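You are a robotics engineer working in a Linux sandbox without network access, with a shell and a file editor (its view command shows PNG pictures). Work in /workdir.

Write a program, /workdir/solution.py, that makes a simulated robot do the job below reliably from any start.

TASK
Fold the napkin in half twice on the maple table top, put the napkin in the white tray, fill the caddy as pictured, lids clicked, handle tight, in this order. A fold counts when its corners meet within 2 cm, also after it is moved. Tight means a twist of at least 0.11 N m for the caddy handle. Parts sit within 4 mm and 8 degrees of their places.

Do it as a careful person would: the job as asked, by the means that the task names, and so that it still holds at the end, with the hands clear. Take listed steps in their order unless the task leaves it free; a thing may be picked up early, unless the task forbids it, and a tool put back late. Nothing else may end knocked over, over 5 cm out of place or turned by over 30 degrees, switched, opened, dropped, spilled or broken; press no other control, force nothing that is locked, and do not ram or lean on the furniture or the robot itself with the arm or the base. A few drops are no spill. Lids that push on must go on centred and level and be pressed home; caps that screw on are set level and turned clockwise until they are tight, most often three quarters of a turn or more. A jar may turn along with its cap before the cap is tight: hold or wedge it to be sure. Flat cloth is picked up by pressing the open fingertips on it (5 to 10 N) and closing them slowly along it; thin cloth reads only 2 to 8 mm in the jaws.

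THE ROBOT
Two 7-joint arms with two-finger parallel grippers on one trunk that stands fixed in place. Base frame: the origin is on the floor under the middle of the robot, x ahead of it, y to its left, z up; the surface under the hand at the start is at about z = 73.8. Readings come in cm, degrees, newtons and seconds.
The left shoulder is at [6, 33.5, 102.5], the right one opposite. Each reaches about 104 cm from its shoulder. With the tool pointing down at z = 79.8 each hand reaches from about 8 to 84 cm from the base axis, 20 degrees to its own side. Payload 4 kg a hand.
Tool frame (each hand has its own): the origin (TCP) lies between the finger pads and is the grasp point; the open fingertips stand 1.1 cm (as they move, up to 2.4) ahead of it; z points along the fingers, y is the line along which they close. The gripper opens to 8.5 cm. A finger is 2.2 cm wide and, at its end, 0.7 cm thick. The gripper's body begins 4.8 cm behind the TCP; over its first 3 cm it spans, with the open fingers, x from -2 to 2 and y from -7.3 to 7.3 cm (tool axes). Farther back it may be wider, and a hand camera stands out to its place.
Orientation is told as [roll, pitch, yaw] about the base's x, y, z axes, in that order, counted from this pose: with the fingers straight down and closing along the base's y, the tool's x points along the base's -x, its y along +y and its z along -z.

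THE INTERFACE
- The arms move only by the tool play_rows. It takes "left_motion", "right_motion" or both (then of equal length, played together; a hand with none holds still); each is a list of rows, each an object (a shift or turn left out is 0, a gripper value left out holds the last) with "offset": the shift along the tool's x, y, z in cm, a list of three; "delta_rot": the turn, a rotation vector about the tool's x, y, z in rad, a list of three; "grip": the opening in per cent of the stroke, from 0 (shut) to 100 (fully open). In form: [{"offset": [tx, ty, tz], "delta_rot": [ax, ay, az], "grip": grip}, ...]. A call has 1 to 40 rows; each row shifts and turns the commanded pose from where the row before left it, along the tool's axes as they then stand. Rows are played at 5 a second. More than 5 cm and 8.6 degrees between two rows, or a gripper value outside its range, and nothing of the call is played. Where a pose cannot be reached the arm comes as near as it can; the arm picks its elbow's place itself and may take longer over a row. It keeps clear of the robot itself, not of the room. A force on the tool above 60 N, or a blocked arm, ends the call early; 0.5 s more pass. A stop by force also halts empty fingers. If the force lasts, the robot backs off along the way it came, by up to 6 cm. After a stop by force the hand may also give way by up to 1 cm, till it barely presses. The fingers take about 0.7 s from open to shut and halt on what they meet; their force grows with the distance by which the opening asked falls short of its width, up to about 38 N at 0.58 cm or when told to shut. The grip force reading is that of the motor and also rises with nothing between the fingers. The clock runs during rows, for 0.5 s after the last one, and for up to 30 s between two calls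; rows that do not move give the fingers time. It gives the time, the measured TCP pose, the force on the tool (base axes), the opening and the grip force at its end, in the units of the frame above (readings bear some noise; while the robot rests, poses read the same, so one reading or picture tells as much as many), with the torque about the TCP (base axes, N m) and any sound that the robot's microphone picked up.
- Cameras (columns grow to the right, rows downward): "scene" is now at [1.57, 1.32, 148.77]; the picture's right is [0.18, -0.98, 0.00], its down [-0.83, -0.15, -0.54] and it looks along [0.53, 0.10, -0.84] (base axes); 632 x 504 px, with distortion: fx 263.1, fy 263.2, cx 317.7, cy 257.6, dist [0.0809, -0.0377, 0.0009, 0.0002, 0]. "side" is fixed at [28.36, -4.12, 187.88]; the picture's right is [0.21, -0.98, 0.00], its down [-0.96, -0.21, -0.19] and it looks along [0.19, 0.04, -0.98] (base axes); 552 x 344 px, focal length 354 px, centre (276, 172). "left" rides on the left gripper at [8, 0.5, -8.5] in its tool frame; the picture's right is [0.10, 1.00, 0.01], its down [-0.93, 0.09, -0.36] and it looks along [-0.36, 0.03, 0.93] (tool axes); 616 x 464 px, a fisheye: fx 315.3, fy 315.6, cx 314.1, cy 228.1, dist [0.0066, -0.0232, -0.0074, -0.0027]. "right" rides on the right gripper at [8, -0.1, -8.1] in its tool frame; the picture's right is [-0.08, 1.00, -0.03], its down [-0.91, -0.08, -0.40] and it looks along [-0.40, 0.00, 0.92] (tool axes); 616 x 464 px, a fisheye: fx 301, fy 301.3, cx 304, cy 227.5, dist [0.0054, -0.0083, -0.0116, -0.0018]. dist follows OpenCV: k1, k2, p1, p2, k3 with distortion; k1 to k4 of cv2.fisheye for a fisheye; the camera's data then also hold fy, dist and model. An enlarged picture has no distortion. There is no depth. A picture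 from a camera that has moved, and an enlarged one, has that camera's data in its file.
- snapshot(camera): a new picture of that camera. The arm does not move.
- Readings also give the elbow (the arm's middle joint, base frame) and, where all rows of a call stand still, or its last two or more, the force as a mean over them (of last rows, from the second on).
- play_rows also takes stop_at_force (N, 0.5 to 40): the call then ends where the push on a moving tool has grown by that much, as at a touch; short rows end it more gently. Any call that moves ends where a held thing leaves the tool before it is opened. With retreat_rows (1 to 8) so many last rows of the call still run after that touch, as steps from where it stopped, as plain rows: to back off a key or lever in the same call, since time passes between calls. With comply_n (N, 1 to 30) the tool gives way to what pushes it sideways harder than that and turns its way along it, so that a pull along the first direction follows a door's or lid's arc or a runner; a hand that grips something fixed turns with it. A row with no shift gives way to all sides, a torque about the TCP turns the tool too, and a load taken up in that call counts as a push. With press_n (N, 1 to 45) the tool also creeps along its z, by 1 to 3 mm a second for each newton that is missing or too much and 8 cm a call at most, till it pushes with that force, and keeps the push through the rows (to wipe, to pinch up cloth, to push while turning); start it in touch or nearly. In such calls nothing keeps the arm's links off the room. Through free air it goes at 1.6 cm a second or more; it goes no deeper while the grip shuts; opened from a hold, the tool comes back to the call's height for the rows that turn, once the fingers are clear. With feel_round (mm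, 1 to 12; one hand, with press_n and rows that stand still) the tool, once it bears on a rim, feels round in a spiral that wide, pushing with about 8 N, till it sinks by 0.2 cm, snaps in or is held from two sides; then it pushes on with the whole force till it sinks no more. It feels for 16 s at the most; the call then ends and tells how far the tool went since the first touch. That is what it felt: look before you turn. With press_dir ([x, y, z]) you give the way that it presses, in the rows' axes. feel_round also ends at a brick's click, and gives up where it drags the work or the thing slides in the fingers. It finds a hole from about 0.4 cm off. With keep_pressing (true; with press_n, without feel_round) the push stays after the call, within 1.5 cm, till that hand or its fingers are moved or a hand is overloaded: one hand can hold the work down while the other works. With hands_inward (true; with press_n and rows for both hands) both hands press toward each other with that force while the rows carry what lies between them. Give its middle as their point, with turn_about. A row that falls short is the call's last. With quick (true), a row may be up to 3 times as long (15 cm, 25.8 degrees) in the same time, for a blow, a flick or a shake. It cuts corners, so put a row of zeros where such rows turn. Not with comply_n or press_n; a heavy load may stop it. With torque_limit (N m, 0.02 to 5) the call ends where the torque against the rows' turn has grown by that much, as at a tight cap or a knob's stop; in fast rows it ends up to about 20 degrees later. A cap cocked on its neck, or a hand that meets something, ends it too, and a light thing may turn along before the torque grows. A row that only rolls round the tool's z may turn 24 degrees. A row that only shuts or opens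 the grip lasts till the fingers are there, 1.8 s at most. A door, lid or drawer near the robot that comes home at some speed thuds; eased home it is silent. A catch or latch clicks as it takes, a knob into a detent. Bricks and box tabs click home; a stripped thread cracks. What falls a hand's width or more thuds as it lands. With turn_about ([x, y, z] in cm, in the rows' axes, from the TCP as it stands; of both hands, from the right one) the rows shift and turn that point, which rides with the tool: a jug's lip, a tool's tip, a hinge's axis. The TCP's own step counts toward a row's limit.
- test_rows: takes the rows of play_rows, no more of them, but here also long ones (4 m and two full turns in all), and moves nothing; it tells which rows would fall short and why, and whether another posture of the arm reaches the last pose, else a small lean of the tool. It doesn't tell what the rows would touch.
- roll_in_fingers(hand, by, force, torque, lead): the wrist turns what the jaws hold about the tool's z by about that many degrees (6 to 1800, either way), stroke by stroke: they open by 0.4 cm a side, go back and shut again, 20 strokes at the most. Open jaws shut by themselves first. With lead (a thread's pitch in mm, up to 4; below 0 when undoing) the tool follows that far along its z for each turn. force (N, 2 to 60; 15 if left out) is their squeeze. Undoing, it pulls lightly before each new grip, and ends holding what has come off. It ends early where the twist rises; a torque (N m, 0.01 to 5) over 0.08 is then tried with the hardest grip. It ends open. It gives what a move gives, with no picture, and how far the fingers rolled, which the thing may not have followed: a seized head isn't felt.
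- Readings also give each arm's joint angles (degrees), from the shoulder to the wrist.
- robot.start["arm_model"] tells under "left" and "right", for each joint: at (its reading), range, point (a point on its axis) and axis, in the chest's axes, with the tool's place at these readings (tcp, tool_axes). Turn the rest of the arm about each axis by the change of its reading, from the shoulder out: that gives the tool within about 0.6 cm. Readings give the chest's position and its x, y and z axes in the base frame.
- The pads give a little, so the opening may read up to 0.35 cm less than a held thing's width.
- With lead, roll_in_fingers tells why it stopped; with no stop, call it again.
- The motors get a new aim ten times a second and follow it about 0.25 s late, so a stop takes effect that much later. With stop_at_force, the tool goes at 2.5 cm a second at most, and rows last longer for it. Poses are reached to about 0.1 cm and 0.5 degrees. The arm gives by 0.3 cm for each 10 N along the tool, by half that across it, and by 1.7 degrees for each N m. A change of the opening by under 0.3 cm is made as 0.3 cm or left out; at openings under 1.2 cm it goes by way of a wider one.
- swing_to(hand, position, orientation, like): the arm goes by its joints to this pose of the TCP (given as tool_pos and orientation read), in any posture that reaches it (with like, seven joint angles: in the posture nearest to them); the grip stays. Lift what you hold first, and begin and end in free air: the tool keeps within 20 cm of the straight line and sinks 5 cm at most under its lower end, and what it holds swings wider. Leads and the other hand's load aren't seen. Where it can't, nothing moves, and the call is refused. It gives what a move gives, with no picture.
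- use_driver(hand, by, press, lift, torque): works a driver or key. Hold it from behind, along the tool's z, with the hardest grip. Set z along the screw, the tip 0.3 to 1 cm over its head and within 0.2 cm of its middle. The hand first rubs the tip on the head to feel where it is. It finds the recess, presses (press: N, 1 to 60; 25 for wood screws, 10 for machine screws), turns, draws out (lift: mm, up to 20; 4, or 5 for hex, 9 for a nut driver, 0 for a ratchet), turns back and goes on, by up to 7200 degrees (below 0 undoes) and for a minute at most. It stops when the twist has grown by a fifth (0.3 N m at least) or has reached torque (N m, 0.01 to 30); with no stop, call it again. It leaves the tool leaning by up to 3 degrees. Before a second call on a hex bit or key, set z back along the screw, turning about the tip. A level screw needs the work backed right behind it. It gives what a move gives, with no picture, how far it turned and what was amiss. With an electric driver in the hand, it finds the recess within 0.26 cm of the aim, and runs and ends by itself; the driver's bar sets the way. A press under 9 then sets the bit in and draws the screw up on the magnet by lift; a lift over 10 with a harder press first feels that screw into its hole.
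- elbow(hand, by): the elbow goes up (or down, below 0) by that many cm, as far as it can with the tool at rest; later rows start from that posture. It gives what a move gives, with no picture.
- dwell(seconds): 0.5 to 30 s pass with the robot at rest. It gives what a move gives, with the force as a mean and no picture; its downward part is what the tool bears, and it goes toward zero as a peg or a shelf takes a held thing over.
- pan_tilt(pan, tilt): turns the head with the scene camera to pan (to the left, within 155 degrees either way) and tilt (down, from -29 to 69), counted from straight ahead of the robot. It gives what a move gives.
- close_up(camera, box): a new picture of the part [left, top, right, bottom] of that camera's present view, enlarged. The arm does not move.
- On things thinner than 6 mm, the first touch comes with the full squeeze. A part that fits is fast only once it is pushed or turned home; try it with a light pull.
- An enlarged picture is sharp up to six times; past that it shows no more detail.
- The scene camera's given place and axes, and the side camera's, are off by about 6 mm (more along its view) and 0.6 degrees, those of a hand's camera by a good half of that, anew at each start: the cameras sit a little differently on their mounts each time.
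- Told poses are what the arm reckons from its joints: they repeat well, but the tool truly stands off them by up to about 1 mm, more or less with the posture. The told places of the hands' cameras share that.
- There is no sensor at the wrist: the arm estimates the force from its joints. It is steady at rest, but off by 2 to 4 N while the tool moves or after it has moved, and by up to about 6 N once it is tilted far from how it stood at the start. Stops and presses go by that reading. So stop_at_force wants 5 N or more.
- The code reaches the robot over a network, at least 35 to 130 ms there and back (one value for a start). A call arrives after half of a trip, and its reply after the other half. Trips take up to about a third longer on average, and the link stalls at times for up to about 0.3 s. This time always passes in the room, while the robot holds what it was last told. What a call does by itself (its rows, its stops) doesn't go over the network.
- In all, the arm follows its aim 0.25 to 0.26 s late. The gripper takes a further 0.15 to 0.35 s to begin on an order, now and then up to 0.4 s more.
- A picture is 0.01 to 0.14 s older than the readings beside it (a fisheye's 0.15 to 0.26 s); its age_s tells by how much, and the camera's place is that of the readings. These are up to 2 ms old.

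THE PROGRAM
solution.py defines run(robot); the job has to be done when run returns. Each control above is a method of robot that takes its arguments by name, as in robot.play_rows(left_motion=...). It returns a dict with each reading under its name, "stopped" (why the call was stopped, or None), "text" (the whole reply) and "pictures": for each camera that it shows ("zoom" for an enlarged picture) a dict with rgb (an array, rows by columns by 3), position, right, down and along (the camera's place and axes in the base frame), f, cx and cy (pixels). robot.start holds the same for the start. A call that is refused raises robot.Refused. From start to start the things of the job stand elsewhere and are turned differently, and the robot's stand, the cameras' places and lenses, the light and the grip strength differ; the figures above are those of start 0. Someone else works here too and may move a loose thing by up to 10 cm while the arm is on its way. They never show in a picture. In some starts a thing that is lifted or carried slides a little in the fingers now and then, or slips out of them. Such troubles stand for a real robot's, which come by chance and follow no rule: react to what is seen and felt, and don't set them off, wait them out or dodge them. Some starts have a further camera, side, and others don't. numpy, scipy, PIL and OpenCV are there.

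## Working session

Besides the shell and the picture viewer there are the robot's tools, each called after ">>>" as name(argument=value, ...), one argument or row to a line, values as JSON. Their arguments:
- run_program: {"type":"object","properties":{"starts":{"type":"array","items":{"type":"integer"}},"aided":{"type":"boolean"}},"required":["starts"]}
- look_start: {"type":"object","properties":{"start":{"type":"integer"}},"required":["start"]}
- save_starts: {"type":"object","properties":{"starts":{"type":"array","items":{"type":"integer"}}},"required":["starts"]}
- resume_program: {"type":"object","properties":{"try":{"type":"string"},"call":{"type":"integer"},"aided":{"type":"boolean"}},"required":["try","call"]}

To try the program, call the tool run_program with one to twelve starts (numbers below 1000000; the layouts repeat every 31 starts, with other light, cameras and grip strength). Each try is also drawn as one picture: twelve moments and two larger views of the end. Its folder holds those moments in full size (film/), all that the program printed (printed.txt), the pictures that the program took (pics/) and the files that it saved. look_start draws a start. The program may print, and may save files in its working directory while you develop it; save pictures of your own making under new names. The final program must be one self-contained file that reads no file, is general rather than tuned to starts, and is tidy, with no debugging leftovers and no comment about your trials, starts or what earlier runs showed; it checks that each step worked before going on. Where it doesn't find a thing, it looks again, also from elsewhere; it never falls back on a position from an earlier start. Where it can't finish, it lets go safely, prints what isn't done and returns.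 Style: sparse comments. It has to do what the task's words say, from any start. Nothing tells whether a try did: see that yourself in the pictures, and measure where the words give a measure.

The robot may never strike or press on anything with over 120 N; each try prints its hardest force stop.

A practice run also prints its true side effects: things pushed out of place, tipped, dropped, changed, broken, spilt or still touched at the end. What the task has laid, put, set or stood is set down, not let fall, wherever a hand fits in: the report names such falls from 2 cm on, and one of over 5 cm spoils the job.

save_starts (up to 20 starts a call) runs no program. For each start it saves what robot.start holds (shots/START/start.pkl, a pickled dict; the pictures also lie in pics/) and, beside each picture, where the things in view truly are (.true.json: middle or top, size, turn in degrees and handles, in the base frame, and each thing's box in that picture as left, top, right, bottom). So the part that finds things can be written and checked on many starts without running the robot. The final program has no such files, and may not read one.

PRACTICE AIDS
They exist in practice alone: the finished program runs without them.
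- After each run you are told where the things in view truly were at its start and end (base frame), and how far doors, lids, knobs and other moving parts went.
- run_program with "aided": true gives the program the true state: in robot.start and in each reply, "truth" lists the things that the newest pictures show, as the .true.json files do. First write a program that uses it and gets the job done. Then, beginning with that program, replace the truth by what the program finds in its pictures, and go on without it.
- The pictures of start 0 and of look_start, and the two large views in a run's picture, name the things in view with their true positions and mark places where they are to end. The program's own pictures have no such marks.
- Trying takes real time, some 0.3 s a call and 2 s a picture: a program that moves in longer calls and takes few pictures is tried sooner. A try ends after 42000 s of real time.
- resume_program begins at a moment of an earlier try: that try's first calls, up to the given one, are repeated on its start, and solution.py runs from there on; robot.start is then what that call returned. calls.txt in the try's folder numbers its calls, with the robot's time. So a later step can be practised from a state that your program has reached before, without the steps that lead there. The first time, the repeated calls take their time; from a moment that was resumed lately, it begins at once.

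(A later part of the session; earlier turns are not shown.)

```bash
cd /workdir && wc -l src/*.py && sed -n 1,340p src/i_napkin.py
```

```text
   184 src/a_geom.py
   214 src/b_robot.py
   163 src/c_sight.py
   256 src/d_find.py
   373 src/e_site.py
   290 src/f_parts.py
   206 src/g_caddy.py
   145 src/h_cloth.py
  1020 src/i_napkin.py
    29 src/j_main.py
  2880 total


FREE_LENGTH, WHOLE_HEM = 26.4, 30.6
BACK_ARCH = [(18, 8.5), (13, 10.7), (10, 10.7), (7, 9.3), (3.5, 6.5), (0.3, 2.8), (0.3, 0.6), (-0.8, 0.6)]
SCOOP_GAP, STRIP_WIDTH, TRAIL_TURN = 6., 15.7, 85.
RUB = [(0, 0, 1.2), (0.4, 0, 1.8), (-0.4, -0.1, 2.3), (0.4, -0.2, 2.7), (-0.3, -0.1, 2.9), (0, 0.1, 2.9)]
ARCH = [(0.02, 3.8), (0.09, 6.8), (0.19, 9.3), (0.32, 11.2), (0.47, 12.2), (0.61, 12), (0.75, 10.4), (0.89, 7.8), (1, 5.2)]

Pinch = collections.namedtuple('Pinch', 'xy closing gap force anchored')
Hold = collections.namedtuple('Hold', 'worth pinch inward side', defaults=[0])
Takeup = collections.namedtuple('Takeup', 'cost pinches stances')
Track = collections.namedtuple('Track', 'cost poses lag')
Station = collections.namedtuple('Station', 'xy height yaw span pitch tilt slant')


class Missed(Trouble):
    """A pinch came up empty."""


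class Slipped(Trouble):
    """A hand lost the cloth."""


def hand_room(first, second, gaps=(0, 0)):
    """The room between the two hands for each pairing of their poses."""
    a, b = (np.array([pos + hand_balls(gap)[:, :3] @ R.T for *_, pos, R in poses]) for poses, gap in zip((first, second), gaps))
    radii = hand_balls(0)[:, 3]
    return (np.linalg.norm(a[:, None, :, None] - b[None, :, None], axis=-1) - radii - radii[:, None]).min((2, 3))


def crowding(arms, options, gaps, apart=15):
    """A cost for each pairing of the two arms' stances, for hands or forearms that come too near each other."""
    a, b = (np.array([np.linspace(arm.shoulder, pos - WRIST * R[:, 2], 16) for _, pos, R in stances])
            for arm, stances in zip(arms, options))
    forearms = np.linalg.norm(a[:, None, :, None] - b[None, :, None], axis=-1).min((2, 3))
    return 30 * np.maximum(0, 3 - hand_room(*options, gaps)) + 12 * np.maximum(0, apart - forearms)


def holds_cloth(arm):
    return 0.08 <= arm.gap < 2.5


def closing_rows(arm, pinch):
    """Rows that close the fingers slowly; an anchored pinch leaves the finger on its closing side in place."""
    count = max(1, int(arm.gap / 0.5))
    step = arm.axes.T @ at(way(pinch.closing), 0) * pinch.anchored * arm.gap / 2 / count
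    gaps = np.linspace(min(arm.gap, STROKE), 0, count + 1)[1:]
    rows = [{'grip': 100 * gap / STROKE, 'offset': (step * bool(i) + [0.01 * (-1) ** i, 0, 0]).tolist()}
            for i, gap in enumerate([*gaps, 0.])]
    return [{}, *rows, {'grip': 0}]


def extend(tracks, goals, speed):
    """Add equally many poses to each arm's track, up to its goal."""
    count = max(len(arm.path(*goal, tracks[arm][-1], speed)) for arm, goal in goals.items())
    for arm, goal in goals.items():
        tracks[arm] += arm.path(*goal, tracks[arm][-1], rows=count)


class Draper:
    """Pinches the cloth with one hand or both, carries it and lays it down.

    A station gives the point between the hands, the way they face, their distance, their forward lean,
    how much higher the left one is and what share they keep of the lean with which they pinched.
    """

    def __init__(self, site):
        self.site, self.bot = site, site.bot
        self.held, self.grips, self.leans, self.steady, self.blocked_at = {}, {}, {}, [], []
        self.station = self.stuck = None

    def pinch_stances(self, arm, pinch, spins, goal):
        site = self.site
        yaws, leans = tilted([pinch.closing + 90, pinch.closing - 90], range(-50, 51, 5))
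        points = at(pinch.xy, site.table.z) + np.outer(1.1 * np.abs(tool(yaws, leans)[:, 2, 0]), UP)
        stances, stroke = [], at(way(pinch.closing), 0) * pinch.anchored * pinch.gap / 2
        for cost, pos, R in site.stances(arm, points, tip_reach(pinch.gap), yaws, leans, pinch.gap, ['napkin']):
            roll = np.abs(arm.roll_of(pos, R) + spins - wrap(arm.bearing(goal) - arm.bearing(pos, R))).max()
            overreach = max(0, arm.stretch(pos + stroke, R) - STRETCH + 1)
            stances.append(Stance(cost + 3 * max(0, roll - 135) + 30 * overreach, pos, R))
        return stances

    def plan(self, pinches, goal, spin=0.):
        """The best stances for these hands' pinches. Two hands are to end side by side at the goal, one turned by spin."""
        arms, turns = self.bot.arms, np.array([-45, TRAIL_TURN])
        if all(arm in pinches or arm in self.held for arm in arms):
            left, right = (pinches[arm].xy if arm in pinches else arm.tip[:2] for arm in arms)
            spin, turns = wrap(self.site.table.yaw + 90 - heading(left - right)), np.zeros(1)
        options = [self.pinch_stances(arm, pinches[arm], spin - arm.side * turns, goal) if arm in pinches
                   else [Stance(0, arm.pos, arm.axes)] for arm in arms]
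        costs = np.add.outer(*([stance.cost for stance in stances] for stances in options))
        costs += crowding(arms, options, [pinches.get(arm, arm).gap for arm in arms])
        best = np.unravel_index(costs.argmin(), costs.shape)
        is_first = len(pinches) + len(self.held) == 1
        excess = max(norm(goal - arm.shoulder[:2]) for arm in pinches) - 55 if is_first else abs(spin) - 95
        return Takeup(costs.min() + 2 * max(0, excess), pinches,
                      {arm: stances[i] for arm, stances, i in zip(arms, options, best) if arm in pinches})

    def pleat(self, plan):
        """Press the fingertips on the cloth and close them slowly."""
        site = self.site
        for arm, (_, pos, R) in plan.stances.items():
            aside = 3 * arm.side * site.table.leftward * (len(plan.stances) - 1)
            site.travel(arm, arm.within_reach(pos + at(aside, 9), R), R, plan.pinches[arm].gap)
            arm.raise_elbow()
        for height in (6, 0.5):
            self.bot.move_both({arm: (pos + height * UP, R) for arm, (_, pos, R) in plan.stances.items()}, speed=1.5)
        force = max(pinch.force for pinch in plan.pinches.values())
        for _ in range(5):
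            if not self.bot.play({arm: closing_rows(arm, pinch) for arm, pinch in plan.pinches.items()}, press_n=force):
                break

    def pinch(self, plan, facing=None):
        self.pleat(plan)
        self.hold(plan, facing)

    def hold(self, plan, facing=None):
        log('pinched', round(plan.cost), [(arm.name, self.site.table.local(p.xy).round(1).tolist(), arm.gap) for arm, p in plan.pinches.items()])  # DEV
        if not all(holds_cloth(arm) for arm in plan.stances):
            self.let_go(plan.stances)
            raise Missed('the fingers did not catch the napkin')
        self.steady = list(self.held)
        self.take_station([*self.held, *plan.stances], facing)
        is_hem = np.hypot(self.station.span, self.station.tilt) < NAPKIN + 2
        self.held = {arm: turn(UP, 45 * arm.side * is_hem) @ self.grips[arm] for arm in self.steady}
        self.station, self.leans = self.station._replace(slant=1.), {}
        for arm in plan.stances:
            yaw, lean = yaw_and_lean(arm.axes)
            self.leans[arm] = lean * (len(plan.stances) == 1)
            axes = tool(yaw, lean - self.leans[arm])
            self.held[arm] = turn(UP, -self.station.yaw) @ axes
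            self.grips[arm] = turn(UP, -(self.station.yaw + 45 * arm.side if facing is None else facing)) @ axes

    def take_station(self, arms, facing):
        tips = np.array([arm.tip for arm in self.bot.arms if arm in arms]) - self.site.table.z * UP
        middle, across = tips.mean(0), tips[0] - tips[-1]
        yaw = heading(across) - 90 if len(tips) == 2 else facing
        self.station = Station(middle[:2], middle[2], yaw, norm(across[:2]), 0., across[2], 0.)

    def check_hold(self):
        empty = [arm for arm in self.held if not holds_cloth(arm)]
        if empty:
            log('slipped', [arm.name for arm in empty])  # DEV
            self.let_go(empty)
            raise Slipped('the napkin slipped out of the fingers')

    def pose(self, arm, station):
        """A hand's pose at a station. Hands that are close together lean apart.

        A hand that has to lean forward while it drags stays back by the cloth that wraps round its fingertips.
        """
        site, outward = self.site, arm.side * way(station.yaw + 90)
        xy, posts = station.xy + station.span / 2 * outward, site.posts(['napkin'])
        below = posts[np.linalg.norm(posts[:, :2] - xy, axis=1) < posts[:, 2] + 1.8, 3]
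        height = max([station.height + arm.side * station.tilt / 2, *below + 1.2])
        yaw = site.table.yaw if arm in self.steady else station.yaw
        pitches, banks = (np.ravel(v) for v in np.meshgrid(range(-60, 62, 2), range(-40, 41, 5)))
        swings = Rotation.from_euler('xyz', np.c_[banks, -pitches, np.full(len(banks), yaw)], degrees=True).as_matrix()
        yaws, leans = yaw_and_lean(swings @ self.held[arm])
        leans = leans + station.slant * self.leans.get(arm, 0)
        wrapped = np.maximum(0, pitches) * -station.pitch / 500 * (len(self.held) == 2)
        tips = at(xy, site.level(height)) - np.outer(wrapped, at(way(yaw), 0))
        stances = site.stances(arm, tips, tip_reach(0), yaws, leans, 0, ['napkin'])
        costs = [stance.cost for stance in stances] + 1.5 * np.abs(pitches - station.pitch) + 2.5 * np.abs(banks)
        if len(self.held) == 2:
            costs += 5 * np.maximum(0, np.interp(station.span, [16, 24, 30], [25, 5, -40]) + leans @ outward)
        return stances[costs.argmin()][1:]

    def carry(self, *changes, speed=2.5):
        """Pass through stations, each given by what differs from the one before."""
        poses = {arm: [(arm.pos, arm.axes)] for arm in self.held}
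        for change in changes:
            start, end = self.station, self.station._replace(**change)
            end = end._replace(yaw=start.yaw + wrap(end.yaw - start.yaw))
            legs = int(abs(end.yaw - start.yaw) / 15) + 1
            for share in np.arange(1, legs + 1) / legs:
                self.station = Station(*(a + share * (b - a) for a, b in zip(start, end)))
                extend(poses, {arm: self.pose(arm, self.station) for arm in self.held}, speed)
        if len(poses) == 2:
            self.keep_apart(poses)
        self.follow(poses)

    def keep_apart(self, tracks):
        """If the hands would meet on their way, the one that has held the cloth longer lets go."""
        room = np.diag(hand_room(*tracks.values()))
        if room.min() < min(-1.1, room[0] - 0.5):
            log('hands would meet', room.round(1))  # DEV
            self.let_go(list(tracks)[:1])
            raise Slipped('the hands hold the napkin too close together')

    def follow(self, tracks):
        """Cloth that settles in the fingers can stop a move; it then goes on from where it is."""
        for _ in range(4):
            stopped = self.bot.play({arm: arm.rows(track[1:]) for arm, track in tracks.items()})
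            self.check_hold()
            if not stopped or 'blocked' in stopped:
                break
            done = np.argmin(sum(np.array([norm(pos - arm.pos) for pos, _ in track]) for arm, track in tracks.items()))
            rest, tracks = tracks, {arm: [(arm.pos, arm.axes)] for arm in tracks}
            extend(tracks, {arm: track[done] for arm, track in rest.items()}, 2)
            tracks = {arm: track + rest[arm][done + 1:] for arm, track in tracks.items()}
        log('carried', [(arm.name, round(norm(arm.pos - t[-1][0]), 1), round(angle_between(arm.axes, t[-1][1]))) for arm, t in tracks.items()]) if any(norm(arm.pos - t[-1][0]) > 1.5 for arm, t in tracks.items()) else 0  # DEV
        amiss = {arm: max(norm(arm.pos - track[-1][0]), angle_between(arm.axes, track[-1][1]) / 9) for arm, track in tracks.items()}
        if max(amiss.values()) > 5:
            self.take_station(self.held, self.station.yaw)
            self.stuck = max(tracks, key=lambda arm: angle_between(arm.axes, tracks[arm][-1][1]) + 3 * amiss[arm])
            raise Trouble('the arms cannot carry the napkin that way')

    def stretch(self, most):
        """Draw the left hand away until the resting right hand feels the cloth pull."""
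        left, right = self.bot.arms
        apart, rest = unit(left.tip - right.tip), right.force
        for _ in range(10):
            pull, left_over = (right.force - rest) @ apart, most - norm(left.tip - right.tip)
            if pull > 0.6 or left_over < 0.2:
                break
            if left_over > 3:
                left.shift(apart * left_over, speed=0.3, stop_at_force=5)
            else:
                left.shift(apart * 0.3)
        log('stretched %.1f -> %.1f pull %.1f' % (self.station.span, norm(left.tip - right.tip), pull), _)  # DEV
        if pull > 2:
            left.shift(apart * (1 - pull) / 12)
        self.station = self.station._replace(xy=(left.tip + right.tip)[:2] / 2, span=norm((left.tip - right.tip)[:2]))

    def shake(self):
        """Swing the hanging cloth from side to side, which throws open its turned edges."""
        swings = 8 * np.sin(np.arange(1, 17) * np.pi / 2)
        path = np.outer([*swings, 0, 0, 0], at(self.site.table.leftward, 0))
        self.bot.play({arm: arm.rows([(arm.pos + step, arm.axes) for step in path]) for arm in self.held}, quick=True)
        self.check_hold()

    def hang(self, side, length, depth=-5):
        """Lift the cloth and let it hang down before the table's front edge.

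        A single hand turns the face that it has pinched toward the robot, so that this face comes to lie uppermost again.
        """
        table, start = self.site.table, self.station
        yaw = table.yaw - TRAIL_TURN * sum(arm.side for arm in self.held)
        low = max(start.height, 4 + abs(start.tilt) / 2)
        swung = bool(self.steady) * 0.6 * wrap(table.yaw - start.yaw)
        self.carry(dict(height=low, span=max(0, start.span - 0.3)), speed=1)
        apart = np.hypot(start.span, start.tilt)
        span = min(NAPKIN, max(self.station.span, min(24, apart - 1), apart - 4))
        near = table.spot(10, side)
        self.carry(dict(height=max(low, length / 2), yaw=start.yaw + swung, xy=0.6 * start.xy + 0.4 * near, tilt=0.7 * start.tilt,
                        pitch=0, slant=0.5 * start.slant),
                   dict(height=length, yaw=yaw, xy=near, tilt=0, span=span, slant=0),
                   dict(height=length + 1, xy=table.spot(depth, side)))

    def drag_in(self, side, depth, height=4.5):
        """Draw the hanging cloth over the table's edge, which keeps its end from folding under."""
        table = self.site.table
        self.carry(dict(xy=table.spot(-5, side), height=height + 0.5))
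        self.carry(dict(xy=table.spot(0, side), height=height, pitch=-10),
                   dict(xy=table.spot(6, side), height=height + 1, pitch=-25),
                   dict(xy=table.spot(depth, side), height=height, pitch=-30), speed=1.5)

    def drop_hem(self):
        """Loosen the grip, then open the outer fingers only, so that the hem falls over the table's edge."""
        bot, inward, gaps = self.bot, at(self.site.table.inward, 0), np.linspace(2, 4, 3)
        self.held = {}
        bot.play({arm: [{'grip': 16}] for arm in bot.arms})
        bot.play({arm: arm.rows([(arm.pos - inward * (gap - 1) / 2, arm.axes) for gap in gaps], gaps) for arm in bot.arms})
        bot.move_both({arm: (arm.within_reach(arm.pos + 8 * UP, arm.axes), None) for arm in bot.arms}, speed=2)

    def let_go(self, arms, ahead=0.):
        arms = list(arms)
        self.held = {arm: axes for arm, axes in self.held.items() if arm not in arms}
        self.bot.play({arm: [{'grip': min(100, 35 + 12 * arm.gap)}, {}] for arm in arms})
        for step, speed in ((at(ahead * way(self.station.yaw if ahead else 0), 2), 1), (8 * UP, 2.5)):
            self.bot.move_both({arm: (arm.within_reach(arm.pos + step, arm.axes), None) for arm in arms}, speed=speed)
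        self.site.park(*arms)
        if self.held:
            self.take_station(self.held, self.station.yaw)
        self.steady = []

    def unwind(self, side):
        """Keep the cloth in one hand only, and bring that arm into a fresh posture above the table."""
        site = self.site
        if len(self.held) == 2:
            self.let_go([self.stuck or self.bot.right])
        for arm in self.held:
            point, facing = at(site.table.spot(8, side), site.level(40)), site.table.yaw - TRAIL_TURN * arm.side
            site.unwind(arm, point, tool(arm.bearing(point) + 180))
            self.take_station([arm], facing)
            self.held[arm], self.steady = tool(yaw_and_lean(arm.axes)[0] - facing), []

    def lay_down(self):
        with contextlib.suppress(Trouble):
            self.carry(dict(height=1.5), speed=1.5)
        if self.held:
            self.let_go(self.held, ahead=2.5)

    def slide(self, middle, spread, stops):
        """Press the open fingertips on the folded cloth and slide it through these places and turns."""
        site, options = self.site, []
        yaws, leans = tilted([spread + 90, spread - 90], range(-30, 31, 5))
        for arm in self.bot.arms:
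            legs = [site.stances(arm, at(xy, site.level(0.9)), tip_reach(SCOOP_GAP), yaws + spin,
                                 leans @ turn(UP, -spin)[:2, :2], SCOOP_GAP, ['napkin']) for xy, spin in [(middle, 0), *stops]]
            for stances in zip(*legs):
                rolls = [arm.roll_of(pos, R) for _, pos, R in stances]
                options.append((sum(stance.cost for stance in stances) + 300 * (np.abs(np.diff(rolls)).max() > 180), arm, stances))
        cost, arm, ((_, pos, R), *stances) = min(options, key=lambda option: option[0])
        log('slide', arm.name, round(cost))  # DEV
        site.park(arm.other)
        site.travel(arm, arm.within_reach(pos + 5 * UP, R), R, SCOOP_GAP)
        arm.move(pos, R, speed=1)
        tracks = {arm: [(pos, R)]}
        for stance in stances:
            extend(tracks, {arm: stance[1:]}, 0.8)
        arm.play([{}] * 7 + arm.rows(tracks[arm]) + [{}] * 2, press_n=8)
        arm.move(arm.within_reach(arm.pos + 6 * UP, arm.axes), speed=1.5)


class Overhang:
    """Corners of the folded napkin that hang over the table's edge, where a hand can take them all by their faces.

    Places on the cloth are told from these corners: along the hem that runs by the table's edge, and across it.
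    """

    def __init__(self, draper, arm, corner, facing):
        self.draper, self.site, self.bot = draper, draper.site, draper.bot
        self.arm, self.corner, self.yaw = arm, corner, facing - 90 * arm.side
        self.frame = np.array([way(self.yaw), way(facing)])

    def stance(self):
        """The pose that has the lower finger beneath the corners."""
        arm, table = self.arm, self.site.table
        start = self.corner + self.BITE * self.frame[0]
        spot = start - self.frame[1] * (table.local(start)[0] + 1.8) / (self.frame[1] @ table.inward)
        splay, lean, roll = np.array(list(itertools.product(range(5, 31, 5), range(50, 76, 5), range(-20, 31, 10)))).T
        headings = table.yaw + arm.side * (splay - 90)
        yaws, leans = headings - arm.side * (90 + roll), (way(headings) * lean).T
        points = at(spot, table.z - 3.1) + arm.side * SCOOP_GAP / 2 * tool(yaws, leans)[..., 1]
        stances = self.site.stances(arm, points, tip_reach(SCOOP_GAP), yaws, leans, SCOOP_GAP, ['napkin'], way(headings).T * 58)
        starts = np.array([self.run_up(pos, R) for _, pos, R in stances])
        room = self.site.clearance(starts, tool(yaws, leans), SCOOP_GAP, ['napkin'])
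        crouch = np.array([[CROUCH - arm.stretch(p + 4 * UP, R) for p in (pos, start)] for (_, pos, R), start in zip(stances, starts)])
```

```bash
cd /workdir && sed -n 340,720p src/i_napkin.py
```

```text
        crouch = np.array([[CROUCH - arm.stretch(p + 4 * UP, R) for p in (pos, start)] for (_, pos, R), start in zip(stances, starts)])
        costs = [stance.cost for stance in stances] + np.maximum(0, crouch) @ (80, 30)
        costs += 0.3 * (splay + np.abs(roll)) + 80 * np.maximum(0, 0.5 - room) + 20 * np.maximum(0, STAND_FRONT + 7 - starts[:, 0])
        return stances[costs.argmin()]._replace(cost=costs.min())

    @staticmethod
    def run_up(pos, R):
        return pos - at(6 * unit(R[:2, 2]), 0)

    def footprint(self):
        return self.corner + list(itertools.product(np.linspace(0, self.LENGTH, 17), range(0, 17, 2))) @ self.frame

    def cost(self):
        cramp = max(0, 2.5 - self.site.room_at(self.footprint(), ['napkin']).min())
        return self.stance().cost + 25 * cramp + 15 * sum(max(0, 5 - norm(self.corner - xy)) for xy in self.draper.blocked_at)

    def claims(self):
        """The room that the hand and the cloth need here, as balls."""
        (_, pos, R), hand = self.stance(), hand_balls(SCOOP_GAP)
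        return np.vstack([np.c_[origin + hand[:, :3] @ R.T, hand[:, 3] + 1] for origin in (pos, self.run_up(pos, R))]
                         + [(*xy, self.site.table.z, 2.) for xy in self.footprint()])

    def reach_beneath(self, pos, R):
        arm, site, before = self.arm, self.site, self.run_up(pos, R)
        poses = site.route(arm, before + 4.5 * UP, R, SCOOP_GAP)
        arm.play(arm.rows(poses[:len(poses) // 2 + 1], SCOOP_GAP))
        arm.raise_elbow()
        site.travel(arm, before + 4.5 * UP, R, SCOOP_GAP)
        arm.move(before, R, speed=2, settle=2)
        if all(arm.move(pos, R, speed=1, stop_at_force=force) for force in (10, 15, 20)) or norm(arm.pos - pos) > 0.8:
            arm.move(before, R, speed=1)
            arm.move(before + 4.5 * UP, R)
            raise Trouble('the hand met something on its way beneath the corners')

    def take(self):
        """Lift the corners on the lower finger, rubbing along the hem so that they flatten on it, and close."""
        arm, site = self.arm, self.site
        _, pos, R = self.stance()
        try:
            self.reach_beneath(pos, R)
        except Trouble:
            self.draper.blocked_at.append(self.corner)
            raise
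        track = {arm: [(pos, R)]}
        for ahead, inward, up in RUB:
            extend(track, {arm: (pos + at(ahead * self.frame[0] + inward * site.table.inward, up), R)}, 0.6)
        arm.play(arm.rows(track[arm]))
        corners(site, 'beneath')  # DEV
        gaps = np.linspace(SCOOP_GAP, 0, 9)
        poses = [(arm.pos - R @ [0, arm.side * (SCOOP_GAP - gap) / 2, tip_reach(gap) - tip_reach(SCOOP_GAP)], R) for gap in gaps]
        arm.play(arm.rows(poses, [*gaps[1:], 0]) + [{'grip': 0}])
        corners(site, 'taken %.1f,%.1f,%.1f:' % (*site.table.local(arm.tip), arm.tip[2] - site.table.z))  # DEV
        if not self.THICKNESS < arm.gap < 2.5:
            self.release([arm])
            raise Missed('the fingers did not catch all of the overhanging corners')
        arm.shift(1.2 * UP, speed=0.6)

    def release(self, arms):
        """Draw the fingers off the cloth's end, which then falls forward."""
        self.draper.held = {}
        self.bot.play({arm: [{'grip': min(100, 15 + 12 * arm.gap)}] for arm in arms})
        tracks = {arm: arm.path(arm.within_reach(arm.pos - 4 * arm.axes[:, 2], arm.axes), rows=6) for arm in arms}
        self.bot.play({arm: arm.rows(track, np.linspace(2, 4.5, 6)) for arm, track in tracks.items()})
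        self.bot.move_both({arm: (arm.within_reach(arm.pos + 6 * UP, arm.axes), None) for arm in arms})


class Turner(Overhang):
    """Turns the overhanging end of the once folded napkin over onto the other end."""

    LENGTH, THICKNESS, SKEW, OVERHANG, BITE = NAPKIN, 0.175, 9., 2.9, 2.3
    LEAN, CORNER_DROP, CREASE_DROP = 50., (-6.6, 0.2), (-5.1, STRIP_WIDTH - 1)

    def side_hems(self):
        """Where the side hems pass while the first fold is made."""
        return self.corner + list(itertools.product((0, NAPKIN), range(0, 31, 2))) @ np.array([self.frame[0], self.site.table.inward])

    def cost(self):
        ends = {self.arm: (NAPKIN - 3, 1), self.arm.other: (NAPKIN - 4, STRIP_WIDTH)}
        far = sum(max(0, norm(self.corner + end @ self.frame - arm.shoulder[:2]) - 66) for arm, end in ends.items())
        tight = max(0, 2 - self.site.room_at(self.side_hems(), ['napkin', 'tray', 'caddy']).min())
        pinch, goal = self.crease_hold()
        hold = min(stance.cost for stance in self.draper.pinch_stances(self.arm.other, pinch, np.zeros(1), goal))
        far += max(0, norm(goal - self.arm.other.shoulder[:2]) - 55)
        return super().cost() + hold + 2 * far + 40 * tight

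    def claims(self):
        return np.vstack([super().claims()] + [(*xy, self.site.table.z, 2.) for xy in self.side_hems()])

    def crease_hold(self):
        pinch = Pinch(self.corner + (1.75, STRIP_WIDTH - 0.8) @ self.frame, self.yaw, 4.7, 10, True)
        return pinch, pinch.xy + 26 * self.frame[0]

    def carry(self, goals):
        """Move both hands' fingertips over an arch to their goals, leaning back more and more."""
        site, arms = self.site, self.bot.arms
        tracks = {arm: [(arm.pos, arm.axes)] for arm in arms}
        tweaks = np.array(list(itertools.product(range(-15, 16, 5), repeat=2)))
        for share, height in ARCH:
            options, costs = [], []
            for arm in arms:
                yaw, lean = yaw_and_lean(arm.axes)
                tip = at(arm.tip[:2] + share * (goals[arm] - arm.tip[:2]), site.level(height))
                yaws = np.full(len(tweaks), yaw + min(1, 2 * share) * wrap(self.yaw + 90 - yaw, 180))
                lean = lean + share * (((-40, 15) if arm is self.arm else (-self.LEAN, 0)) @ self.frame - lean)
                leans = yaw_and_lean(tracks[arm][-1][1])[1] + tweaks
                options.append(site.stances(arm, tip, tip_reach(0), yaws, leans, 3 * share, ['napkin'], lean))
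                costs.append([stance.cost for stance in options[-1]])
            costs = np.add.outer(*costs) + crowding(arms, options, (0, 0), 0)
            best = np.unravel_index(costs.argmin(), costs.shape)
            extend(tracks, {arm: stances[i][1:] for arm, stances, i in zip(arms, options, best)}, 1.8)
        log('arc', round(costs.min()), [(self.frame @ yaw_and_lean(t[-1][1])[1]).round().tolist() for t in tracks.values()])  # DEV
        self.draper.follow(tracks)

    def turn_over(self, target):
        arm, other = self.arm, self.arm.other
        self.take()
        bites = {arm: np.add(self.CORNER_DROP, (0, (arm.tip[:2] - self.corner) @ self.frame[1])), other: self.CREASE_DROP}
        arm.shift(at(1.1 * self.frame[1], 0))
        try:
            pinch, goal = self.crease_hold()
            self.draper.pleat(self.draper.plan({other: pinch}, goal))
            log('pull'); self.site.look_at_cloth(self.corner + (NAPKIN / 2, 8) @ self.frame); snapshot(self.site)  # DEV
            self.draper.held = dict.fromkeys(self.bot.arms, TOOL_DOWN)
            self.draper.check_hold()
            with contextlib.suppress(Trouble):
                self.carry({hand: target + bite @ self.frame for hand, bite in bites.items()})
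            corners(self.site, 'over')  # DEV
        finally:
            self.release([hand for hand in self.bot.arms if hand.gap < 2.5])


class Tower(Overhang):
    """Tows the twice folded napkin by its four corners over the rim into the tray.

    It follows like a trailer whose axle lies a little behind its middle.
    """

    LENGTH, THICKNESS, SKEW, OVERHANG, BITE = NAPKIN / 2, 0.255, 25., 3.7, 2.8
    MIDDLE, AXLE = 11.3, 16.

    def bends(self, first, last, way_in):
        """The corners' places and headings along two arcs of these radii and the line that joins them, or None."""
        facing = self.yaw - 135
        hubs = self.corner - spun((self.AXLE, first), facing), self.site.tray.xy - spun((self.AXLE - self.MIDDLE, last), way_in)
        slant = (last - first) / norm(hubs[1] - hubs[0])
        if abs(slant) > 1:
            return None
        straight = facing - (facing - heading(hubs[1] - hubs[0]) - np.degrees(np.arcsin(slant))) % 360
        yaws = np.linspace(facing, straight, 9), np.linspace(straight, straight - (straight - way_in) % np.copysign(360, last), 9)
        arcs = [hub + spun((self.AXLE, radius), arc).T for hub, radius, arc in zip(hubs, (first, last), yaws)]
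        spots = np.vstack(arcs)
        walked = np.r_[0, np.cumsum(np.linalg.norm(np.diff(spots, axis=0), axis=1))]
        steps = np.linspace(0, walked[-1], int(walked[-1] / 2))
        return np.array([np.interp(steps, walked, values) for values in (*spots.T, np.hstack(yaws))]).T

    def outlines(self, poses):
        """Points round the napkin at each pose; the first four lie on its leading edges."""
        offsets = self.MIDDLE * np.array([(-1, 1), (-1, -1), (-0.6, 0.6), (-0.6, -0.6), (-1.5, 0.5), (-1.5, -0.5), (-2, 0), (0, 0)])
        return np.stack([poses[:, :2] + spun(offset, poses[:, 2]).T for offset in offsets], 1)

    def snags(self, poses):
        """A cost for edges that would tuck under: they may meet nothing but the tray, and that only after the corners."""
        site, outlines = self.site, self.outlines(poses)
        outside = np.cumsum(site.in_tray(poses[:, :2], -0.5)) == 0
        room = min(site.room_at(outlines, ['napkin', 'tray']).min(), site.room_at(outlines[outside, :4], ['napkin']).min(initial=9))
        overhang = -site.table.local(outlines)[..., 0].min()
        return 40 * max(0, 1.5 - room) + 4 * max(0, 4 - room) + 8 * max(0, overhang - 4)

    def landing(self, grip, pose):
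        """The cost of holding the corners at a pose, and how far the hand then best lags behind their turn."""
        (yaw, lean), options = yaw_and_lean(grip), []
        tip = at(pose[:2] - 3 * way(pose[2]), self.site.level(1.8))
        for lag in range(0, 91, 30):
            spin = pose[2] - self.yaw + 135 + lag
            leans = np.outer(np.arange(-35, 46, 10), way(heading(lean) + spin))
            stance = self.site.stance(self.arm, tip, tip_reach(0), np.full(len(leans), yaw + spin), leans, 3., ['napkin'], leans[-1])
            options.append((stance.cost + 0.5 * lag, lag))
        return min(options)

    def track(self):
        tracks, grip = [], self.stance().axes
        for way_in in self.site.tray.yaw + np.arange(45, 360, 90):
            strain, lag = self.landing(grip, at(self.site.tray.xy + self.MIDDLE * way(way_in), way_in))
            for first, last in itertools.product((1, 4, 8), (-22, -14, 14, 22)):
                poses = self.bends(first, last, way_in)
                if poses is not None:
                    effort = 1.5 * len(poses) + 0.2 * np.abs(np.diff(poses[:, 2])).sum() + 10 / first + 200 / abs(last)
                    tracks.append(Track(strain + effort + self.snags(poses), poses, lag))
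        return min(tracks, key=lambda track: track.cost)

    def cost(self):
        return super().cost() + self.track.cost

    def claims(self):
        return np.vstack([super().claims()] + [(*xy, self.site.table.z, 2.) for xy in np.vstack(self.outlines(self.track.poses))])

    def tow(self):
        arm, draper, (_, poses, lag) = self.arm, self.draper, self.track
        self.take()
        yaw, lean = yaw_and_lean(arm.axes)
        draper.take_station([arm], heading(-lean))
        draper.station = draper.station._replace(pitch=-norm(lean))
        draper.held, draper.steady = {arm: tool(yaw - draper.station.yaw)}, []
        spins = poses[:, 2] - poses[0, 2]
        spots = poses[:, :2] + spun(arm.tip[:2] - self.corner, spins).T
        raised = np.minimum(1, np.cumsum(self.site.in_tray(spots, 7.)) / 2)
        yaws = draper.station.yaw + spins + lag * np.cumsum(raised) / raised.sum()
        log('track', round(_), lag, self.site.table.local(spots[[0, len(spots) // 2, -1]]).round().tolist(), spins[[len(spots) // 2, -1]].round())  # DEV
        try:
            self.pursue(spots, yaws, 15 * raised - 60, np.r_[raised[:-2], 0.6, 0.2])
        finally:
            self.release([arm])

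    def pursue(self, spots, yaws, pitches, raised):
        """Pass along the track and watch the tray. If it moves, follow it, and higher, in case the cloth has caught its rim."""
        site, tray, done, rise = self.site, self.site.tray, 0, 2.7
        for _ in range(16):
            stations = [dict(xy=xy, yaw=yaw, pitch=pitch, height=1.3 + rise * up)
                        for xy, yaw, pitch, up in zip(spots, yaws, pitches, raised)]
            self.draper.carry(*stations[done:done + 3], speed=1.2)
            done += 3
            site.look_at_tray()
            if norm(site.tray.xy - tray.xy) > 1.5:
                log('tray moved', site.tray.xy - tray.xy, done, len(spots))  # DEV
                spots, tray, rise = spots + site.tray.xy - tray.xy, site.tray, min(rise + 2, 7)
                done = min(np.linalg.norm(spots - self.arm.tip[:2], axis=1).argmin() + 2, len(spots) - 1)
            if done >= len(spots):
                break


class Folder:
    """Spreads the napkin, folds it twice and lays it in the tray."""

    def __init__(self, picker):
        self.picker, self.site, self.draper = picker, picker.site, Draper(picker.site)
        self.hidden, self.moved = self.site.cloth.spots[::40], set()
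        self.misses, self.merits, self.hems_taken, self.slant = [], dict.fromkeys(self.site.bot.arms, 0), 0, 0
        self.folds, self.foldings, self.place, self.corners_toward = 0, 0, None, 0.
        self.claims = self.claim_room()

    def lane(self):
        """How far from the table's end the spread napkin best fits between the caddy and the tray."""
        site, table = self.site, self.site.table
        posts = site.posts(['napkin', *site.parts])
        depth, side = table.local(posts).T
        middles = np.arange(table.local(site.caddy.xy)[1], table.local(site.tray.xy)[1], 0.5)
        overlap = np.maximum(0, NAPKIN / 2 + 2.5 + posts[:, 2] - np.abs(side - middles[:, None]))
        weights = np.interp(depth, [14, 19, 32, 38], [7, 1, 0.6, 0])
        return middles[np.argmin((overlap * weights).max(1) - 0.001 * middles)]

    def intrusion(self, name, spots, claims):
        """How far a part at each of these spots reaches into the lane or into claimed room."""
        kind, (depth, side) = KINDS[name[0]], self.site.table.local(spots).T
        aside = np.linalg.norm(np.array(spots)[:, None, :2] - claims[:, :2], axis=2) - kind.radius
        apart = np.hypot(np.maximum(0, aside), np.maximum(0, claims[:, 2] - self.site.level(kind.height)))
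        return np.maximum((claims[:, 3] - apart).max(1), np.minimum(side - self.lane() + NAPKIN / 2 + 4, 40 - depth))

    def strays(self, claims):
        """The parts that lie in the way."""
        return [name for name, part in self.site.parts.items() if self.intrusion(name, part_posts(name, part), claims).max() > 0]

    def claim_room(self):
        """The room for taking up overhanging corners, where that is easy and few parts have to make way."""
        cleared = copy.copy(self.site)
        cleared.parts = {}
        return np.vstack([self.place_for(kind, Draper(cleared), lambda place: 12 * len(self.strays(place.claims()))).claims()
                          for kind in (Turner, Tower)])

    def put_aside(self, name):
        def wanted(spots):
            margin = 2.5 if name[0] == 'shaker' else 1
            return -20 * np.maximum(0, self.intrusion(name, spots, self.claims) + margin) - 0.05 * self.site.table.local(spots)[:, 1]

        self.moved.add(name)
        self.picker.move(name, *self.picker.free_spot(name, wanted))

    def effort(self, name):
        """How hard a part is to grip; a low one with cloth close round it may be half covered."""
        part, cloth = self.site.parts[name], self.site.cloth
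        around = np.sum(np.linalg.norm(cloth.spots - part.xy, axis=1) < 3.5) * cloth.cell ** 2
        return min(grip.cost for grip in self.picker.grips(name, part)) + 15 * around * (name[0] != 'shaker')

    def clear_lane(self):
        """Move the parts aside that can be gripped; true when none is left in the way or hidden."""
        if self.picker.name:
            self.picker.recover()
        while self.moved:
            with contextlib.suppress(Trouble):
                name = self.moved.pop()
                if not self.site.state_of(name):
                    self.picker.search(name)
        if len(self.site.parts) == 2 * len(WELLS) + 1:
            self.hidden = self.hidden[:0]
        for _ in range(12):
            costs = {name: self.effort(name) for name in self.strays(self.claims)}
            log('strays', {title(n): round(c) for n, c in costs.items()}) if costs else 0  # DEV
            if not costs or min(costs.values()) > 70:
                break
            try:
                self.picker.persist(self.put_aside, min(costs, key=costs.get), tries=2)
            except Trouble:
                self.picker.recover()
                return False
        log('parts', len(self.site.parts), len(self.hidden)) if len(self.site.parts) < 9 else 0  # DEV
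        return not self.strays(self.claims) and len(self.hidden) < 8

    def is_free(self, spots):
        site = self.site
        by_rim = site.in_tray(spots, 0.) & ~site.in_tray(spots, -5.)
        return (site.room_at(spots, ['napkin']) > 0.8) & ~by_rim & (site.table.local(spots)[:, 0] > 2.4)

    def tips(self):
        """Pinches across the cloth's outermost points, the thinnest being worth the most."""
        cloth, tips = self.site.cloth, []
        spots = cloth.footprint()[::5]
        free = spots[self.is_free(spots)]
        for end in free[np.unique(np.argmax(free @ way(np.arange(0, 360, 15)), axis=0))] if len(free) else []:
            xy = free[np.linalg.norm(free - end, axis=1) < 5.5].mean(0)
            area = 5 * cloth.cell ** 2 * np.sum(np.linalg.norm(spots - end, axis=1) < 6)
            if all(norm(xy - other.pinch.xy) > 1 for other in tips):
                tips.append(Hold(35 - area, Pinch(xy, heading(end - xy) + 90, 5.4, 14, False), heading(xy - end)))
        return tips

    def hem_holds(self):
        border = self.site.cloth.border
        plainness = ndimage.minimum_filter1d(border.plainness, 3, mode='wrap')
        return [Hold(30 * plain - 5, Pinch(xy + 0.85 * way(yaw + 90), yaw, 5.6, 14, False), yaw + 90)
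                for xy, yaw, plain in zip(border.xy, border.yaw, plainness) if plain > 0.55]

    def corner_hold(self, corner, edge, slant=0):
        """A pinch on one of a corner's hems, far enough from the corner to leave that uncreased."""
        border, toward, side = self.site.cloth.border, corner.yaw + 90 * edge, 2 * edge - 1
        xy = corner.xy + spun((5.95, -0.85 * side), toward) - 2.35 * way(toward + side * slant)
        plainness = border.plainness[np.linalg.norm(border.xy - xy - 0.5 * way(toward), axis=1).argmin()]
        return Hold(20 + 60 * plainness - slant, Pinch(xy, toward + side * slant, 4.7, 14, True), corner.yaw + 45, side)

    def ply_holds(self):
        """Light pinches well inside the cloth, which take its upper ply alone and so undo a fold."""
        spots = self.site.cloth.inner_spots()
        return [Hold(150 if self.folds else -100, Pinch(spots[np.argmax(spots @ way(yaw))], yaw + 45, 4.5, 7, False), yaw + 180)
                for yaw in self.site.table.yaw + np.array([135, -135])]

    def holds(self, arm):
        """Where a hand pinches next: best at a corner next to the one that is held, else at the cloth's trailing end.

        The cloth only hangs flat if each hand has the hem that is to be its side hem.
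        """
        site, holds = self.site, self.tips() + self.hem_holds() + self.ply_holds()
        holder = arm.other if arm.other in self.draper.held else None
        for corner, edge in itertools.product(site.cloth.corners, (0, 1)):
            hold = self.corner_hold(corner, edge)
            gain = 20 if hold.side == arm.side else -40
            if holder and hold.side == arm.side:
                gain += np.interp(norm(holder.tip - at(corner.xy, site.table.z)), [16, 24, 30], [0, 40, 70])
            holds.append(hold._replace(worth=hold.worth + gain))
        spots = np.array([hold.pinch.xy for hold in holds])
        flaws = sum(60 * (np.linalg.norm(spots - miss, axis=1) < 2.5) for miss in self.misses) + 400 * ~self.is_free(spots)
        if holder:
            apart = np.linalg.norm(spots - holder.tip[:2], axis=1)
            too_near = (apart < 15) | ((holder.tip[:2] - spots) @ site.table.inward < 0)
            flaws = flaws + 2.5 * site.table.local(spots)[:, 0] + np.abs(apart - 27) + 500 * too_near
        return sorted((hold._replace(worth=hold.worth - flaw) for hold, flaw in zip(holds, flaws)), key=lambda hold: -hold.worth)

    def plan(self, left, right):
        return self.draper.plan(dict(zip(self.site.bot.arms, (left, right))), self.site.table.spot(8, self.lane()))

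    def take_corner(self):
        """Pinch the napkin with a free hand; false if it offers no hold."""
        site, draper, goal = self.site, self.draper, self.site.table.spot(8, self.lane())
        holder, self.misses = next(iter(draper.held), None), []
        for harder in (0, 3, 3, 4):
            options = []
            for arm, hold in [(arm, hold) for arm in site.bot.arms if arm is not holder for hold in self.holds(arm)]:
                if all(-hold.worth < option[0] for option in options):
                    spin = wrap(site.table.yaw + 180 - hold.inward) + 90 * arm.side
                    plan = draper.plan({arm: hold.pinch._replace(force=hold.pinch.force + harder)}, goal, spin)
                    options.append((plan.cost - hold.worth, arm, plan, hold))
            cost, arm, plan, hold = min(options, key=lambda option: option[0], default=[np.inf] * 4)
            if cost > 250:
                break
```

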